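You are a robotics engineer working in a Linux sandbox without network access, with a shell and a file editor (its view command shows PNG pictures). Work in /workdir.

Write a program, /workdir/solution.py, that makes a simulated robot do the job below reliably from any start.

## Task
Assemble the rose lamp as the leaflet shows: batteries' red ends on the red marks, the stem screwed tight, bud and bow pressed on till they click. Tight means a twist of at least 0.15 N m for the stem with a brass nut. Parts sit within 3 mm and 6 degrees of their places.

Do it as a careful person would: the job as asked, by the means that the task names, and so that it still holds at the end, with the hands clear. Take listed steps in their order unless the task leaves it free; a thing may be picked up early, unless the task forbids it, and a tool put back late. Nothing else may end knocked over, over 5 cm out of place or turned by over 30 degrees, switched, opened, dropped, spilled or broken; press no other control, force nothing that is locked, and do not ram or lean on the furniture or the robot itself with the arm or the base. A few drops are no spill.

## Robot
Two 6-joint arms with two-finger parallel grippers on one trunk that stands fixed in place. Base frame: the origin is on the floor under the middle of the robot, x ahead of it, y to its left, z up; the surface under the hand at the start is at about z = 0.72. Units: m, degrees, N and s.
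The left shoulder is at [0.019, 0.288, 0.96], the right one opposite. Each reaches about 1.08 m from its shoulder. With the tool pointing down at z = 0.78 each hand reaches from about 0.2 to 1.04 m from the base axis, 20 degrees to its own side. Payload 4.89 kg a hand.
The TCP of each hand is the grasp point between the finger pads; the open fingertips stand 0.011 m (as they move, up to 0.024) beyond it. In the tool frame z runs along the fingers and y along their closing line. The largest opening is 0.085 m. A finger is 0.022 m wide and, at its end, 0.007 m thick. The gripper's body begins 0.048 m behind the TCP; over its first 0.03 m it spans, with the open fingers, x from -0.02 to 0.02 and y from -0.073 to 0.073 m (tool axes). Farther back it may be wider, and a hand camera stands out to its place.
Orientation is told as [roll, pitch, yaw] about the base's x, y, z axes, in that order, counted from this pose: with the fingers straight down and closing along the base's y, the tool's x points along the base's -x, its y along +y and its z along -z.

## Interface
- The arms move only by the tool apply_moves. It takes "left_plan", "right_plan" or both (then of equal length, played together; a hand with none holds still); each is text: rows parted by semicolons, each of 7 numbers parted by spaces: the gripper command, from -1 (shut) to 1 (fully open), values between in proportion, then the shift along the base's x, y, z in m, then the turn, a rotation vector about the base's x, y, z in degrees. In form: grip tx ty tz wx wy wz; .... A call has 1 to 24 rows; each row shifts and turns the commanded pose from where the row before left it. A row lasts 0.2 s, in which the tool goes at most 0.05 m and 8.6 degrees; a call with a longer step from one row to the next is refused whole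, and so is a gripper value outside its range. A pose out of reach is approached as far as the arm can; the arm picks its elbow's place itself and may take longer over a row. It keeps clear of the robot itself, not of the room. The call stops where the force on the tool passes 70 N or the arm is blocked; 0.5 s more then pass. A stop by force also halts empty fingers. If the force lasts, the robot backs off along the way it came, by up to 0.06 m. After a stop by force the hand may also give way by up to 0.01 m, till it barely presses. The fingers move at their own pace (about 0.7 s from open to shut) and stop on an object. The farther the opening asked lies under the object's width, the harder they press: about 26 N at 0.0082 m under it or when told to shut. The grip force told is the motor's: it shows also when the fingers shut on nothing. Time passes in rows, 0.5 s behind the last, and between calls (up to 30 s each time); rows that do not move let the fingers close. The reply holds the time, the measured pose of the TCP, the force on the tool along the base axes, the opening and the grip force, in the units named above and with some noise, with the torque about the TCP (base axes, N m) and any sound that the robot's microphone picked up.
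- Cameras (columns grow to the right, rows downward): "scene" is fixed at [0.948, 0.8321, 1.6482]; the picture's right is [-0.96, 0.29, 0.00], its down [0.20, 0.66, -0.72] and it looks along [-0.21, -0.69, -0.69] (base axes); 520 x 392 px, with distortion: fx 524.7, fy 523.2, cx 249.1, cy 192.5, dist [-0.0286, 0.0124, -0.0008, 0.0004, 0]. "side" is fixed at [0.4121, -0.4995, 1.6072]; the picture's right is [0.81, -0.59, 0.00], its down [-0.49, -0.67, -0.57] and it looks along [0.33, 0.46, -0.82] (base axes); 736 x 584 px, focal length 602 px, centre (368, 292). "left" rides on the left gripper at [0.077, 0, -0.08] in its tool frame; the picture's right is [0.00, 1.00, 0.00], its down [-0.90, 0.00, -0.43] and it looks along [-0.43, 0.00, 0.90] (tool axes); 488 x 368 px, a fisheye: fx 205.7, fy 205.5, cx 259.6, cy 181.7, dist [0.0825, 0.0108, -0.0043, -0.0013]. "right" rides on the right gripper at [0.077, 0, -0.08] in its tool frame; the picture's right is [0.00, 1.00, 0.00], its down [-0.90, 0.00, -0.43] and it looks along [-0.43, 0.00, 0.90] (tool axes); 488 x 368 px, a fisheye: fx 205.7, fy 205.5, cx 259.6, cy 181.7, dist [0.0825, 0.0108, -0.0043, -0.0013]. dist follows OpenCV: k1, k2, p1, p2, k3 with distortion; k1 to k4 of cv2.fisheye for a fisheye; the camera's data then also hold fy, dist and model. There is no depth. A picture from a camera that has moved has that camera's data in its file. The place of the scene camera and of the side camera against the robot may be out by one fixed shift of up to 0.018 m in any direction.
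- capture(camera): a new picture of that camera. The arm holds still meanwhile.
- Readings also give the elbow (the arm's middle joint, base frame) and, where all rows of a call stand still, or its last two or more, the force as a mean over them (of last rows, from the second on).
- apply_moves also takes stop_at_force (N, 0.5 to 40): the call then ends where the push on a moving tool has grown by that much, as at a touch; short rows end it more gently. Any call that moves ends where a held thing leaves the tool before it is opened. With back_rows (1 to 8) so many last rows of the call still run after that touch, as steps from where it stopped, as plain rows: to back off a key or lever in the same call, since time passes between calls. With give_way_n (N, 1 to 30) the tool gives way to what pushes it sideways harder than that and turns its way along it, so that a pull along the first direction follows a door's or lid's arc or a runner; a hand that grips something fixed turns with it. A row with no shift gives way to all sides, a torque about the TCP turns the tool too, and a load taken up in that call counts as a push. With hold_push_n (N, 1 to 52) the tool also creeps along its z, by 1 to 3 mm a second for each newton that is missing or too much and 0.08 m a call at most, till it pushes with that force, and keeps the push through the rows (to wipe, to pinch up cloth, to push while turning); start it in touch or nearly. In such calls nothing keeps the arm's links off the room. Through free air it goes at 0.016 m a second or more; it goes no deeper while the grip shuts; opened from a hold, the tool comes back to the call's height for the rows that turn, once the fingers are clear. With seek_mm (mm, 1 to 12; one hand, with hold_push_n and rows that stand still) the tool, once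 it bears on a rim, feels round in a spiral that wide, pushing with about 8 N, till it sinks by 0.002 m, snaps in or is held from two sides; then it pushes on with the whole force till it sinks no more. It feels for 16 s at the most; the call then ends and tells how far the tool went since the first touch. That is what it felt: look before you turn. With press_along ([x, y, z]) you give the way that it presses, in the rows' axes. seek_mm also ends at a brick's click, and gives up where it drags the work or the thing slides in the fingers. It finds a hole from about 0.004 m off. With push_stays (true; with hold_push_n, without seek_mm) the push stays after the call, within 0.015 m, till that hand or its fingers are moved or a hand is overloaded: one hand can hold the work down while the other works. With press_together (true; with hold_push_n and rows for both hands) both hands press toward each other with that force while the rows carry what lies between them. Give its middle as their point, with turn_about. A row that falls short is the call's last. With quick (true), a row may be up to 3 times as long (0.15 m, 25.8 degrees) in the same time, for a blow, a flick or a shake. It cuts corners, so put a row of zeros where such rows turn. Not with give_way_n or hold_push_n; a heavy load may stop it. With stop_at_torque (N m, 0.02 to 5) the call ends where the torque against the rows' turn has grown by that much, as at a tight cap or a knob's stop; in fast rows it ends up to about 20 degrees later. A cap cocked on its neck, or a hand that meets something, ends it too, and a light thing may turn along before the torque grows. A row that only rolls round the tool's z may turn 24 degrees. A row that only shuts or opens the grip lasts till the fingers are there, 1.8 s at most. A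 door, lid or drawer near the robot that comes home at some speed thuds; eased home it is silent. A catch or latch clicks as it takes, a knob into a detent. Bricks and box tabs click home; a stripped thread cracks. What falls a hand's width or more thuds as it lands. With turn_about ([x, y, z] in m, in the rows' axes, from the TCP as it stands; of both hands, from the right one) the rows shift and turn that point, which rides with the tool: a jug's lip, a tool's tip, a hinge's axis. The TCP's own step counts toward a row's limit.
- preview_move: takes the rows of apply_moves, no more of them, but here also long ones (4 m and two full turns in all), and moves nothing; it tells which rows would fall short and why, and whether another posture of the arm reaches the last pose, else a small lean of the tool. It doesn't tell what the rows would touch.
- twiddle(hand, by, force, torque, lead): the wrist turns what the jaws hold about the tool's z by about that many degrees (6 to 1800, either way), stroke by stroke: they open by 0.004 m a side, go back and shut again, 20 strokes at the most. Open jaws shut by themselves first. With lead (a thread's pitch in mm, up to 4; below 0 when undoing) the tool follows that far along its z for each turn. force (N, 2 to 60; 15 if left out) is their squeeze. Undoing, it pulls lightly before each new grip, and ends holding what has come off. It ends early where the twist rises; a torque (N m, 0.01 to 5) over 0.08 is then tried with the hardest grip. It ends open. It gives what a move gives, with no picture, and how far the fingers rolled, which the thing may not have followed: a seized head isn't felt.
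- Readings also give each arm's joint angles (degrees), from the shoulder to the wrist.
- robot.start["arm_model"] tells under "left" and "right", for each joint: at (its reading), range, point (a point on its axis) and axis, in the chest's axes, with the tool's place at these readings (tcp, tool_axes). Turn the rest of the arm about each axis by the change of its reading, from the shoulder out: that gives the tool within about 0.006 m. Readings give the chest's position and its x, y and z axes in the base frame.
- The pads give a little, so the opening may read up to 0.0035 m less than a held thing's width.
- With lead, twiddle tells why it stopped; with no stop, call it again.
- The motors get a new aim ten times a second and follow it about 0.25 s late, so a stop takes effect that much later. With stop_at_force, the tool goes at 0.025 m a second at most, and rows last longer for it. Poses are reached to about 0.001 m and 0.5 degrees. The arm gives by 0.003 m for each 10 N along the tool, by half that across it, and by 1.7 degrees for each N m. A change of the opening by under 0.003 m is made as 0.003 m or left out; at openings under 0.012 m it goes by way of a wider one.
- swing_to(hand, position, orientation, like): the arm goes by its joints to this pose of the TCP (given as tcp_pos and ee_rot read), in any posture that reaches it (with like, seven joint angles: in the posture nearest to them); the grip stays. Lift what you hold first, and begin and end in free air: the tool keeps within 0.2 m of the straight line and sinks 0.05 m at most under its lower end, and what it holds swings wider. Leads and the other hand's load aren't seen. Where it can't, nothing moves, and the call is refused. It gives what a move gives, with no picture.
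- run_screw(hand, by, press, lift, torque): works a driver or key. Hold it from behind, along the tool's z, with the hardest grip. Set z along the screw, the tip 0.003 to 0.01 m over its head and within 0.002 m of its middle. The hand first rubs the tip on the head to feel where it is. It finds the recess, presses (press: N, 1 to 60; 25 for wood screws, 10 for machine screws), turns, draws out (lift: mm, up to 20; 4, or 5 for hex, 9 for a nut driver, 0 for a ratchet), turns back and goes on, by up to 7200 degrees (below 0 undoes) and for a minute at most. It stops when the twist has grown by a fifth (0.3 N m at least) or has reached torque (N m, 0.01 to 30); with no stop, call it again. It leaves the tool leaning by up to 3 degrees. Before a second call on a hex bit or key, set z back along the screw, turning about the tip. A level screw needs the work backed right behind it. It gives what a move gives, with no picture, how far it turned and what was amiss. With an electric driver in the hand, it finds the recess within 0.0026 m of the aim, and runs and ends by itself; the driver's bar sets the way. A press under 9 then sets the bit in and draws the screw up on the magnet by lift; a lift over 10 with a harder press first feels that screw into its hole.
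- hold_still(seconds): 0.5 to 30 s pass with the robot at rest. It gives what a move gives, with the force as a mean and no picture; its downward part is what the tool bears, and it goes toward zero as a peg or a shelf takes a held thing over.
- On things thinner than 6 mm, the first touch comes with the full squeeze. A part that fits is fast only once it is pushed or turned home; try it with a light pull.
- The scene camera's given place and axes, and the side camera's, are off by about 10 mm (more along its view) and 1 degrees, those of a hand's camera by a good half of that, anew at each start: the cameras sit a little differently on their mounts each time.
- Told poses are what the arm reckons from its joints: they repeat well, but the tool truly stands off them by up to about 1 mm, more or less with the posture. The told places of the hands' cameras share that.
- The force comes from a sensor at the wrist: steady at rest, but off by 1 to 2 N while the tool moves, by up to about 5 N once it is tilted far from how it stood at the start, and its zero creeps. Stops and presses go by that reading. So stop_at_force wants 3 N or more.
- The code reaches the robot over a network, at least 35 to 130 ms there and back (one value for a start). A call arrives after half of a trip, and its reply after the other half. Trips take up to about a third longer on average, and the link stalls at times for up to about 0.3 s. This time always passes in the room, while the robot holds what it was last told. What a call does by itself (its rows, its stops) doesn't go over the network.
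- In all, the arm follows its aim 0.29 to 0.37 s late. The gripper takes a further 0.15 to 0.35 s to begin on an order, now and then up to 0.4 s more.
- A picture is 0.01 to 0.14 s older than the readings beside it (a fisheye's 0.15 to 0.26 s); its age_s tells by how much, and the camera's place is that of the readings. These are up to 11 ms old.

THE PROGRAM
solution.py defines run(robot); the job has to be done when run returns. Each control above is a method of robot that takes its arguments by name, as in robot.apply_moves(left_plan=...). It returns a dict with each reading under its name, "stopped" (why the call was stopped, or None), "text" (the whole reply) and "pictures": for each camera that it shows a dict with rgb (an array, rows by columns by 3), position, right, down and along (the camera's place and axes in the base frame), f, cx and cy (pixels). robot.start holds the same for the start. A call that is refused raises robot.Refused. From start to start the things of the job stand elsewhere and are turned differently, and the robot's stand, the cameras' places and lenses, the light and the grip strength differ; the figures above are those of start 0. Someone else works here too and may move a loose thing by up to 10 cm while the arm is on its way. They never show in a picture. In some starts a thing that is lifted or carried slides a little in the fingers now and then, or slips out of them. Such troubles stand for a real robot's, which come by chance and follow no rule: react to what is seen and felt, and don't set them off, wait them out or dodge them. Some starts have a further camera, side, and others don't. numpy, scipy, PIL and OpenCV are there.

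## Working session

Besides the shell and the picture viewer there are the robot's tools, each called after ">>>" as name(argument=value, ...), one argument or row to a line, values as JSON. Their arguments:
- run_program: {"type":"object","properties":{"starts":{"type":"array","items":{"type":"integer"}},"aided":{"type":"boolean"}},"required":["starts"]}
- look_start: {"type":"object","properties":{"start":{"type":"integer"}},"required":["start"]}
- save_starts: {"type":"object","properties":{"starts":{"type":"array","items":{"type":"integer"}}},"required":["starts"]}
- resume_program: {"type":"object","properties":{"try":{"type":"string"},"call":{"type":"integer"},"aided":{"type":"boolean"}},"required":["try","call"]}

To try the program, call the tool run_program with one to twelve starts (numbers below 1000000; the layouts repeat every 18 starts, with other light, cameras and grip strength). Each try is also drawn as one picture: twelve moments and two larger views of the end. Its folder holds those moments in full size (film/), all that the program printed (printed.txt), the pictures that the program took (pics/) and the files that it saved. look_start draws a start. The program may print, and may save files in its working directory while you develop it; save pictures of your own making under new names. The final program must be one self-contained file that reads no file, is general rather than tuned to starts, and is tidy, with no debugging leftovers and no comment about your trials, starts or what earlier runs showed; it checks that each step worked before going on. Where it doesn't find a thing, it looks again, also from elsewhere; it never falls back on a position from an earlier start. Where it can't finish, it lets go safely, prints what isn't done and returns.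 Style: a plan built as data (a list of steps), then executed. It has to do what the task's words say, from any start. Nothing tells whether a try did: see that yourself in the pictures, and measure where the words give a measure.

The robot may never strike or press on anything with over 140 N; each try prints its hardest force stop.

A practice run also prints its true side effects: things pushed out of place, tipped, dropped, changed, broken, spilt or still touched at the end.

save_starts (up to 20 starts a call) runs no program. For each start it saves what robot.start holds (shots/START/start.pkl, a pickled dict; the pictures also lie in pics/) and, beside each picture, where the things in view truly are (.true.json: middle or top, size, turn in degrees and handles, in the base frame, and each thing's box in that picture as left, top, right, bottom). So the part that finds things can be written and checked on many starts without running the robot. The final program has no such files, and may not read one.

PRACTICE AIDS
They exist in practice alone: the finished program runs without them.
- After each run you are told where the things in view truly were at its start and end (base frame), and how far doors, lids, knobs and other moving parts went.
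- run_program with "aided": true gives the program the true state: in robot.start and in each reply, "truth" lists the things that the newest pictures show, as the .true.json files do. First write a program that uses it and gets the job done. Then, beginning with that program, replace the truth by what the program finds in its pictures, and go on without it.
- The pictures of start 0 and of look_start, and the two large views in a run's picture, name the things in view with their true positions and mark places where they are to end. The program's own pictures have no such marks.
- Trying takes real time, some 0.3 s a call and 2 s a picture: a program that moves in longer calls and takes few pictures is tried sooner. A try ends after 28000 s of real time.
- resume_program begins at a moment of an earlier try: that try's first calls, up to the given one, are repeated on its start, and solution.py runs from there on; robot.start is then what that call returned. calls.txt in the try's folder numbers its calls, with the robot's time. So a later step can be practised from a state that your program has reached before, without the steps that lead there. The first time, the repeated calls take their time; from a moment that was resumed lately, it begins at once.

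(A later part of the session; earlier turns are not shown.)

View /workdir/runs/063_start118/film.png

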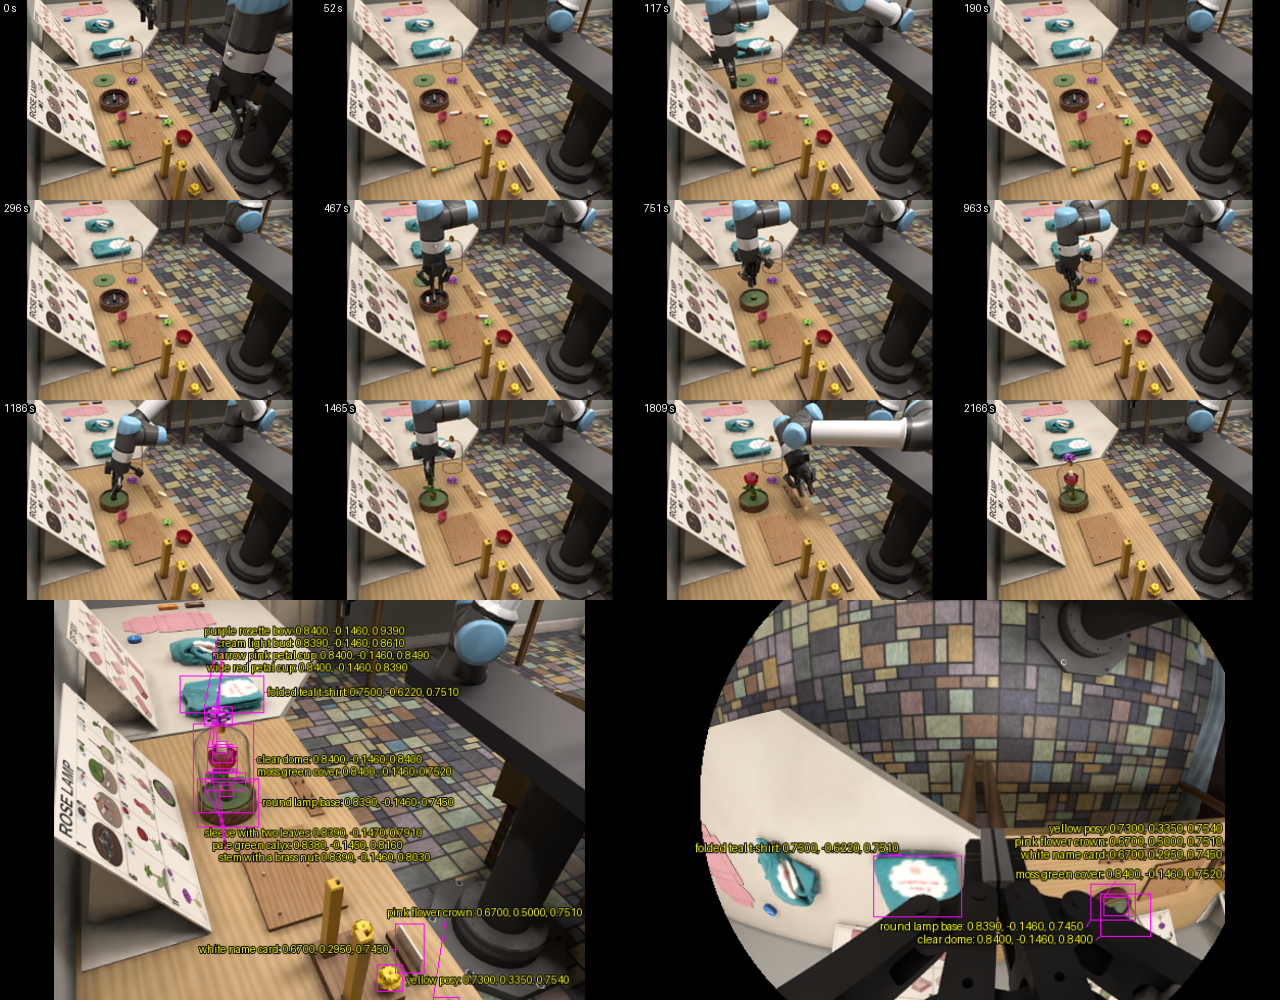

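>>> run_program(
  starts=[120,121,122,123,124,125],
)

```text
start 120: the program ran to its end; ended at 1987 s after 957 calls; force stops 0; side effects: none; picture: runs/064_start120/film.png
truly, at the start (base frame, m): round lamp base middle [0.8, -0.19, 0.745], turned -90.0 degrees; white battery with a red end middle [0.644, -0.151, 0.727], turned 98.0 degrees; white battery with a red end middle [0.674, -0.438, 0.727], turned 117.0 degrees; moss green cover middle [0.862, -0.328, 0.729], turned 2.0 degrees; sleeve with two leaves middle [0.925, 0.166, 0.737], turned 62.0 degrees; pale green calyx middle [0.656, 0.121, 0.728], turned -102.0 degrees; wide red petal cup middle [0.756, 0.061, 0.747], turned -91.0 degrees; narrow pink petal cup middle [0.664, -0.003, 0.739], turned -60.0 degrees; clear dome middle [0.774, -0.466, 0.813], turned 169.0 degrees; stem with a brass nut middle [0.737, -0.033, 0.742], turned -76.0 degrees; cream light bud middle [0.867, -0.1, 0.729], turned 72.0 degrees; purple rosette bow middle [0.746, -0.318, 0.732], turned -66.0 degrees; gold grooved post middle [0.785, 0.205, 0.812], turned -180.0 degrees; gold grooved post middle [0.785, 0.285, 0.812], turned -180.0 degrees; yellow posy middle [0.73, 0.205, 0.754], turned -90.0 degrees; white name card middle [0.67, 0.245, 0.745], turned -90.0 degrees
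truly, at the end (base frame, m): round lamp base middle [0.801, -0.193, 0.745], turned -93.0 degrees; white battery with a red end middle [0.773, -0.192, 0.735], turned -93.0 degrees; white battery with a red end middle [0.828, -0.195, 0.735], turned 87.0 degrees; moss green cover middle [0.801, -0.194, 0.752], turned 13.0 degrees; sleeve with two leaves middle [0.801, -0.194, 0.791], turned 27.0 degrees; pale green calyx middle [0.799, -0.194, 0.816], turned -129.0 degrees; wide red petal cup middle [0.801, -0.193, 0.839], turned -84.0 degrees; narrow pink petal cup middle [0.801, -0.194, 0.849], turned -69.0 degrees; clear dome middle [0.8, -0.194, 0.84], turned -126.0 degrees; stem with a brass nut middle [0.801, -0.193, 0.803], turned 128.0 degrees; cream light bud middle [0.801, -0.193, 0.861], turned -1.0 degrees; purple rosette bow middle [0.8, -0.194, 0.939], turned -64.0 degrees; pink flower crown middle [0.67, 0.45, 0.751], turned -90.0 degrees; red lettered panel middle [0.668, 0.705, 0.759], turned -90.0 degrees; white name card middle [0.67, 0.245, 0.745], turned -90.0 degrees; folded teal t-shirt middle [0.75, -0.672, 0.751], turned -89.0 degrees
Done: find the parts.
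Done: lay in the first battery.
Done: lay in the second battery.
Done: put the cover in.
Done: screw the stem on.
Done: tighten the stem.
Done: slide the leaf sleeve on.
Done: slide the calyx on.
Done: slide the red cup on.
Done: slide the pink cup on.
Done: press the bud on.
Done: put the dome on.
Done: press the bow on.

start 121: the program ran to its end; ended at 2141 s after 1081 calls; force stops 0; side effects: none; picture: runs/064_start121/film.png
truly, at the start (base frame, m): round lamp base middle [0.786, -0.118, 0.745], turned -109.0 degrees; white battery with a red end middle [0.89, 0.125, 0.727], turned 45.0 degrees; white battery with a red end middle [0.885, -0.003, 0.727], turned 2.0 degrees; moss green cover middle [0.895, -0.301, 0.729], turned -136.0 degrees; sleeve with two leaves middle [0.649, 0.12, 0.737], turned 132.0 degrees; pale green calyx middle [0.785, 0.022, 0.738], turned 51.0 degrees; wide red petal cup middle [0.744, 0.142, 0.748], turned -116.0 degrees; narrow pink petal cup middle [0.648, 0.253, 0.739], turned 78.0 degrees; clear dome middle [0.699, -0.328, 0.813], turned 86.0 degrees; stem with a brass nut middle [0.822, 0.102, 0.739], turned -57.0 degrees; cream light bud middle [0.882, 0.04, 0.729], turned -25.0 degrees; purple rosette bow middle [0.628, -0.083, 0.732], turned -172.0 degrees; gold grooved post middle [0.785, 0.305, 0.812], turned -180.0 degrees; yellow posy middle [0.73, 0.305, 0.754], turned -90.0 degrees; white name card middle [0.67, 0.345, 0.745], turned -90.0 degrees; folded teal t-shirt middle [0.75, -0.572, 0.751], turned -89.0 degrees
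truly, at the end (base frame, m): round lamp base middle [0.781, -0.116, 0.745], turned -112.0 degrees; white battery with a red end middle [0.754, -0.106, 0.735], turned -112.0 degrees; white battery with a red end middle [0.806, -0.127, 0.735], turned 68.0 degrees; moss green cover middle [0.78, -0.116, 0.752], turned -128.0 degrees; sleeve with two leaves middle [0.78, -0.116, 0.791], turned 65.0 degrees; pale green calyx middle [0.782, -0.115, 0.816], turned 28.0 degrees; wide red petal cup middle [0.78, -0.116, 0.839], turned -41.0 degrees; narrow pink petal cup middle [0.781, -0.117, 0.849], turned 51.0 degrees; clear dome middle [0.779, -0.116, 0.84], turned -132.0 degrees; stem with a brass nut middle [0.781, -0.116, 0.803], turned -148.0 degrees; cream light bud middle [0.781, -0.116, 0.861], turned 113.0 degrees; purple rosette bow middle [0.779, -0.116, 0.939], turned 177.0 degrees; pink flower crown middle [0.67, 0.55, 0.751], turned -90.0 degrees; white name card middle [0.67, 0.345, 0.745], turned -90.0 degrees; yellow posy middle [0.73, 0.385, 0.754], turned -90.0 degrees; folded teal t-shirt middle [0.75, -0.572, 0.751], turned -89.0 degrees
Done: find the parts.
Done: lay in the first battery.
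Done: lay in the second battery.
Done: put the cover in.
Done: screw the stem on.
Done: tighten the stem.
Done: slide the leaf sleeve on.
Done: slide the calyx on.
Done: slide the red cup on.
Done: slide the pink cup on.
Setback at 'press the bud on': the bud slipped out of the fingers.
Done: press the bud on.
Done: put the dome on.
Done: press the bow on.

start 122: the program ran to its end; ended at 2021 s after 990 calls; force stops 0; side effects: none; picture: runs/064_start122/film.png
truly, at the start (base frame, m): round lamp base middle [0.766, -0.088, 0.745], turned -72.0 degrees; white battery with a red end middle [0.635, -0.145, 0.73], turned -34.0 degrees; white battery with a red end middle [0.878, -0.107, 0.727], turned -77.0 degrees; moss green cover middle [0.933, -0.323, 0.729], turned 95.0 degrees; sleeve with two leaves middle [0.648, 0.203, 0.737], turned -161.0 degrees; pale green calyx middle [0.629, 0.037, 0.728], turned 48.0 degrees; wide red petal cup middle [0.871, 0.065, 0.738], turned -158.0 degrees; narrow pink petal cup middle [0.635, 0.108, 0.739], turned -95.0 degrees; clear dome middle [0.698, -0.367, 0.813], turned 137.0 degrees; stem with a brass nut middle [0.922, 0.243, 0.728], turned -11.0 degrees; cream light bud middle [0.803, 0.181, 0.739], turned -103.0 degrees; purple rosette bow middle [0.788, -0.225, 0.732], turned -23.0 degrees; white name card middle [0.67, 0.345, 0.745], turned -90.0 degrees; yellow posy middle [0.73, 0.305, 0.754], turned -90.0 degrees; gold grooved post middle [0.785, 0.305, 0.812], turned -180.0 degrees; yellow posy middle [0.73, 0.385, 0.754], turned -90.0 degrees
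truly, at the end (base frame, m): round lamp base middle [0.768, -0.086, 0.745], turned -74.0 degrees; white battery with a red end middle [0.795, -0.078, 0.735], turned 106.0 degrees; white battery with a red end middle [0.741, -0.094, 0.735], turned -74.0 degrees; moss green cover middle [0.769, -0.086, 0.752], turned 108.0 degrees; sleeve with two leaves middle [0.768, -0.086, 0.791], turned -177.0 degrees; pale green calyx middle [0.77, -0.085, 0.816], turned 14.0 degrees; wide red petal cup middle [0.768, -0.086, 0.839], turned 85.0 degrees; narrow pink petal cup middle [0.768, -0.086, 0.849], turned -111.0 degrees; clear dome middle [0.769, -0.085, 0.84], turned 33.0 degrees; stem with a brass nut middle [0.768, -0.086, 0.803], turned 42.0 degrees; cream light bud middle [0.768, -0.086, 0.861], turned 37.0 degrees; purple rosette bow middle [0.769, -0.085, 0.939], turned -19.0 degrees; pink flower crown middle [0.67, 0.55, 0.751], turned -90.0 degrees; white name card middle [0.67, 0.345, 0.745], turned -90.0 degrees; yellow posy middle [0.73, 0.385, 0.754], turned -90.0 degrees; folded teal t-shirt middle [0.75, -0.572, 0.751], turned -89.0 degrees
Done: find the parts.
Done: lay in the first battery.
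Done: lay in the second battery.
Done: put the cover in.
Done: screw the stem on.
Done: tighten the stem.
Done: slide the leaf sleeve on.
Done: slide the calyx on.
Done: slide the red cup on.
Done: slide the pink cup on.
Done: press the bud on.
Done: put the dome on.
Done: press the bow on.

start 123: the program ran to its end; ended at 2073 s after 971 calls; force stops 0; side effects: none; picture: runs/064_start123/film.png
truly, at the start (base frame, m): round lamp base middle [0.745, -0.16, 0.745], turned -89.0 degrees; white battery with a red end middle [0.578, -0.247, 0.727], turned 68.0 degrees; white battery with a red end middle [0.844, -0.15, 0.727], turned 124.0 degrees; moss green cover middle [0.852, -0.349, 0.729], turned 8.0 degrees; sleeve with two leaves middle [0.711, 0.016, 0.747], turned -68.0 degrees; pale green calyx middle [0.617, 0.055, 0.728], turned 45.0 degrees; wide red petal cup middle [0.837, 0.198, 0.737], turned 19.0 degrees; narrow pink petal cup middle [0.613, 0.175, 0.739], turned 101.0 degrees; clear dome middle [0.652, -0.397, 0.813], turned -128.0 degrees; stem with a brass nut middle [0.908, 0.219, 0.729], turned 95.0 degrees; cream light bud middle [0.668, -0.096, 0.729], turned 10.0 degrees; purple rosette bow middle [0.685, -0.276, 0.732], turned -84.0 degrees; gold grooved post middle [0.735, 0.255, 0.812], turned -180.0 degrees; gold grooved post middle [0.735, 0.335, 0.812], turned -180.0 degrees; yellow posy middle [0.68, 0.255, 0.754], turned -90.0 degrees; yellow posy middle [0.68, 0.335, 0.754], turned -90.0 degrees
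truly, at the end (base frame, m): round lamp base middle [0.745, -0.161, 0.745], turned -96.0 degrees; white battery with a red end middle [0.717, -0.158, 0.735], turned -96.0 degrees; white battery with a red end middle [0.773, -0.163, 0.735], turned 84.0 degrees; moss green cover middle [0.744, -0.161, 0.752], turned 14.0 degrees; sleeve with two leaves middle [0.744, -0.161, 0.791], turned -133.0 degrees; pale green calyx middle [0.747, -0.16, 0.816], turned 31.0 degrees; wide red petal cup middle [0.745, -0.16, 0.839], turned 48.0 degrees; narrow pink petal cup middle [0.744, -0.161, 0.849], turned 67.0 degrees; clear dome middle [0.743, -0.161, 0.84], turned -96.0 degrees; stem with a brass nut middle [0.745, -0.161, 0.803], turned -65.0 degrees; cream light bud middle [0.745, -0.161, 0.861], turned 112.0 degrees; purple rosette bow middle [0.743, -0.161, 0.939], turned -78.0 degrees; pink flower crown middle [0.62, 0.5, 0.751], turned -90.0 degrees; white name card middle [0.62, 0.295, 0.745], turned -90.0 degrees; yellow posy middle [0.68, 0.335, 0.754], turned -90.0 degrees; folded teal t-shirt middle [0.7, -0.622, 0.751], turned -89.0 degrees
Done: find the parts.
Done: lay in the first battery.
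Done: lay in the second battery.
Done: put the cover in.
Done: screw the stem on.
Done: tighten the stem.
Done: slide the leaf sleeve on.
Done: slide the calyx on.
Done: slide the red cup on.
Done: slide the pink cup on.
Done: press the bud on.
Setback at 'put the dome on': the dome was not found.
Done: put the dome on.
Done: press the bow on.

start 124: the program ran to its end; ended at 1918 s after 920 calls; force stops 0; side effects: none; picture: runs/064_start124/film.png
truly, at the start (base frame, m): round lamp base middle [0.753, 0.07, 0.745], turned 179.0 degrees; white battery with a red end middle [0.595, 0.382, 0.727], turned -125.0 degrees; white battery with a red end middle [0.618, 0.196, 0.727], turned 86.0 degrees; moss green cover middle [0.831, -0.18, 0.729], turned 70.0 degrees; sleeve with two leaves middle [0.902, 0.413, 0.737], turned -34.0 degrees; pale green calyx middle [0.777, 0.36, 0.738], turned 98.0 degrees; wide red petal cup middle [0.646, 0.106, 0.74], turned -144.0 degrees; narrow pink petal cup middle [0.697, 0.394, 0.739], turned 101.0 degrees; clear dome middle [0.676, -0.204, 0.813], turned -94.0 degrees; stem with a brass nut middle [0.591, 0.274, 0.728], turned -169.0 degrees; cream light bud middle [0.83, 0.273, 0.729], turned 81.0 degrees; purple rosette bow middle [0.691, -0.101, 0.732], turned 150.0 degrees; gold grooved post middle [0.735, 0.455, 0.812], turned -180.0 degrees; yellow posy middle [0.68, 0.455, 0.754], turned -90.0 degrees; gold grooved post middle [0.735, 0.535, 0.812], turned -180.0 degrees; white name card middle [0.62, 0.495, 0.745], turned -90.0 degrees
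truly, at the end (base frame, m): round lamp base middle [0.754, 0.069, 0.745], turned 172.0 degrees; white battery with a red end middle [0.758, 0.097, 0.735], turned 173.0 degrees; white battery with a red end middle [0.75, 0.041, 0.735], turned -8.0 degrees; moss green cover middle [0.754, 0.069, 0.752], turned 82.0 degrees; sleeve with two leaves middle [0.754, 0.069, 0.791], turned -67.0 degrees; pale green calyx middle [0.755, 0.071, 0.816], turned 72.0 degrees; wide red petal cup middle [0.753, 0.069, 0.839], turned -112.0 degrees; narrow pink petal cup middle [0.754, 0.069, 0.849], turned 82.0 degrees; clear dome middle [0.755, 0.068, 0.84], turned -26.0 degrees; stem with a brass nut middle [0.754, 0.069, 0.803], turned -125.0 degrees; cream light bud middle [0.754, 0.069, 0.861], turned -123.0 degrees; purple rosette bow middle [0.755, 0.068, 0.939], turned 87.0 degrees; white name card middle [0.62, 0.495, 0.745], turned -90.0 degrees; yellow posy middle [0.68, 0.535, 0.754], turned -90.0 degrees; yellow posy middle [0.68, 0.455, 0.754], turned -90.0 degrees; gold grooved post middle [0.735, 0.535, 0.812], turned -180.0 degrees
Done: find the parts.
Done: lay in the first battery.
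Setback at 'lay in the second battery': the second battery has moved.
Done: lay in the second battery.
Done: put the cover in.
Done: screw the stem on.
Done: tighten the stem.
Done: slide the leaf sleeve on.
Done: slide the calyx on.
Done: slide the red cup on.
Done: slide the pink cup on.
Done: press the bud on.
Done: put the dome on.
Done: press the bow on.

start 125: the program ran to its end; ended at 2113 s after 1040 calls; force stops 0; side effects: none; picture: runs/064_start125/film.png
truly, at the start (base frame, m): round lamp base middle [0.759, -0.156, 0.745], turned -97.0 degrees; white battery with a red end middle [0.573, -0.394, 0.727], turned -125.0 degrees; white battery with a red end middle [0.609, -0.004, 0.727], turned -88.0 degrees; moss green cover middle [0.795, -0.3, 0.729], turned -90.0 degrees; sleeve with two leaves middle [0.653, 0.069, 0.737], turned -178.0 degrees; pale green calyx middle [0.83, -0.024, 0.728], turned -172.0 degrees; wide red petal cup middle [0.837, 0.264, 0.737], turned -135.0 degrees; narrow pink petal cup middle [0.63, 0.167, 0.739], turned -7.0 degrees; clear dome middle [0.671, -0.352, 0.813], turned -96.0 degrees; stem with a brass nut middle [0.793, 0.064, 0.739], turned 90.0 degrees; cream light bud middle [0.719, 0.136, 0.739], turned -25.0 degrees; purple rosette bow middle [0.573, -0.209, 0.732], turned 176.0 degrees; gold grooved post middle [0.735, 0.255, 0.812], turned -180.0 degrees; gold grooved post middle [0.735, 0.335, 0.812], turned -180.0 degrees; yellow posy middle [0.68, 0.255, 0.754], turned -90.0 degrees; yellow posy middle [0.68, 0.335, 0.754], turned -90.0 degrees
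truly, at the end (base frame, m): round lamp base middle [0.757, -0.154, 0.745], turned -106.0 degrees; white battery with a red end middle [0.73, -0.146, 0.735], turned -105.0 degrees; white battery with a red end middle [0.784, -0.161, 0.735], turned 74.0 degrees; moss green cover middle [0.757, -0.154, 0.752], turned -68.0 degrees; sleeve with two leaves middle [0.757, -0.154, 0.791], turned 172.0 degrees; pale green calyx middle [0.756, -0.153, 0.816], turned 138.0 degrees; wide red petal cup middle [0.757, -0.154, 0.839], turned 173.0 degrees; narrow pink petal cup middle [0.757, -0.154, 0.849], turned -36.0 degrees; clear dome middle [0.756, -0.154, 0.84], turned -49.0 degrees; stem with a brass nut middle [0.757, -0.154, 0.803], turned -136.0 degrees; cream light bud middle [0.757, -0.154, 0.861], turned 102.0 degrees; purple rosette bow middle [0.756, -0.154, 0.939], turned 178.0 degrees; pink flower crown middle [0.62, 0.5, 0.751], turned -90.0 degrees; white name card middle [0.62, 0.295, 0.745], turned -90.0 degrees; yellow posy middle [0.68, 0.335, 0.754], turned -90.0 degrees; folded teal t-shirt middle [0.7, -0.622, 0.751], turned -89.0 degrees
Done: find the parts.
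Done: lay in the first battery.
Setback at 'lay in the second battery': the second battery has slid in the fingers.
Done: lay in the second battery.
Done: put the cover in.
Done: screw the stem on.
Done: tighten the stem.
Done: slide the leaf sleeve on.
Done: slide the calyx on.
Done: slide the red cup on.
Done: slide the pink cup on.
Setback at 'press the bud on': the bud slipped out of the fingers.
Done: press the bud on.
Done: put the dome on.
Done: press the bow on.
```

```bash
cd /workdir && cmp solution.py dev/final_063.py && echo identical && python -m py_compile solution.py && echo compiles && wc solution.py && echo '--- file access / aids / debugging:' && grep -nE "open\(|pickle|imwrite|imread|\.save\(|np\.load|truth|DEBUG|debug" solution.py; echo '--- imports:'; grep -nE "^(import|from) " solution.py; echo '--- tail:'; tail -70 solution.py; ls -dt */ | head
```

```text
identical
compiles
 1861 10589 88202 solution.py
--- file access / aids / debugging:
--- imports:
10:import itertools
11:import re
12:from contextlib import suppress
13:from dataclasses import dataclass
14:from functools import cached_property
16:import cv2
17:import numpy as np
18:from scipy.optimize import least_squares, minimize
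19:from scipy.spatial.transform import Rotation
--- tail:
        arm.sounds.clear()
        super().insert(arm, pose)

    def is_home(self, arm, excess):
        catches = [sound for sound in arm.sounds if sound in ("snap", "click", "pop")]
        return super().is_home(arm, excess) and bool(catches) and catches[-1] != "pop"


class PutDome(Mount):
    """A dome that has fallen over is stood up first."""

    def do(self, shop):
        if DOME not in shop.table.places:
            pose = fallen_dome(shop.look_round(), widened(shop.table.top, 0.09))
            if pose is not None:
                shop.table.note(DOME, pose)
                self.tip_up(shop, pose)
        super().do(shop)

    def tip_up(self, shop, pose):
        """Raises the knob in an arc, while the table bears the rim."""
        axis, width = unit(np.cross(pose[:3, 2], UP)), DOME.grip.width * MM
        stages = [DOME.turned(pose, turn(axis * angle) @ pose[:3, :3]) for angle in range(0, 91, 5)]
        arc = np.array([DOME.grounded(stage) for stage in stages]) @ np.linalg.inv(pose)
        tools, *_, costs = map(np.array, zip(*side_grips(DOME, pose, DOME.grip)))
        clearance, nearest = Clearance(shop.table, [DOME]), shop.nearest(pose[:3, 3])
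        for arm in nearest, shop.other(nearest):
            ways = [clearance.costs(arm.side, arc @ tool, width, 0.02, 0).max() for tool in tools]
            if (tool := clearance.easiest(arm, tools, costs + ways, width, 0.02, 0.05)) is not None:
                break
        else:
            raise Setback("no hand can get at the fallen dome")
        arm.open_to(width + 0.02)
        shop.hover(arm, tool, 0.05)
        if not shop.table.shows(arm.look(), DOME, 0.2):
            raise Setback("the dome has rolled away")
        if not arm.feel(tool, 0.002, 5) and arm.closes_on(width):
            arm.follow(arc @ arm.pose, 0.01)
            arm.open_to(width + 0.02)
            shop.table.note(DOME, arc[-1] @ pose)
        arm.rise(0.07)


ATTEMPTS = 10
PLAN = [
    Survey("find the parts"),
    LayBattery("lay in the first battery", BATTERIES[0], seat=8, entry=10, slack=3.2),
    LayBattery("lay in the second battery", BATTERIES[1], seat=8, entry=10, slack=3.2),
    Mount("put the cover in", COVER, seat=23, entry=27, gauge=14),
    ScrewOn("screw the stem on", STEM, seat=41, entry=48.5),
    Tighten("tighten the stem", STEM, seat=41),
    Thread("slide the leaf sleeve on", SLEEVE, seat=54, entry=122.5, gauge=10),
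    Thread("slide the calyx on", CALYX, seat=88, entry=122.5, gauge=12),
    Thread("slide the red cup on", RED_CUP, seat=102, entry=122.5, gauge=46),
    Thread("slide the pink cup on", PINK_CUP, seat=110, entry=122.5, gauge=28, slack=4),
    ClickOn("press the bud on", BUD, seat=119, entry=122.5),
    PutDome("put the dome on", DOME, seat=27, entry=50),
    ClickOn("press the bow on", BOW, seat=206, entry=209.5),
]


def run(robot):
    shop, steps = Workshop(robot), list(PLAN)
    while steps and shop.carry_out(steps[0]):
        print(f"Done: {steps.pop(0).words}.")
    for arm in shop.arms:
        with suppress(Setback):
            shop.park(arm)
    if steps:
        print(f"Not done: {'; '.join(step.words for step in steps)}.")
__pycache__/
runs/
dev/
src/
v/
shots/
pics/
start0/
```

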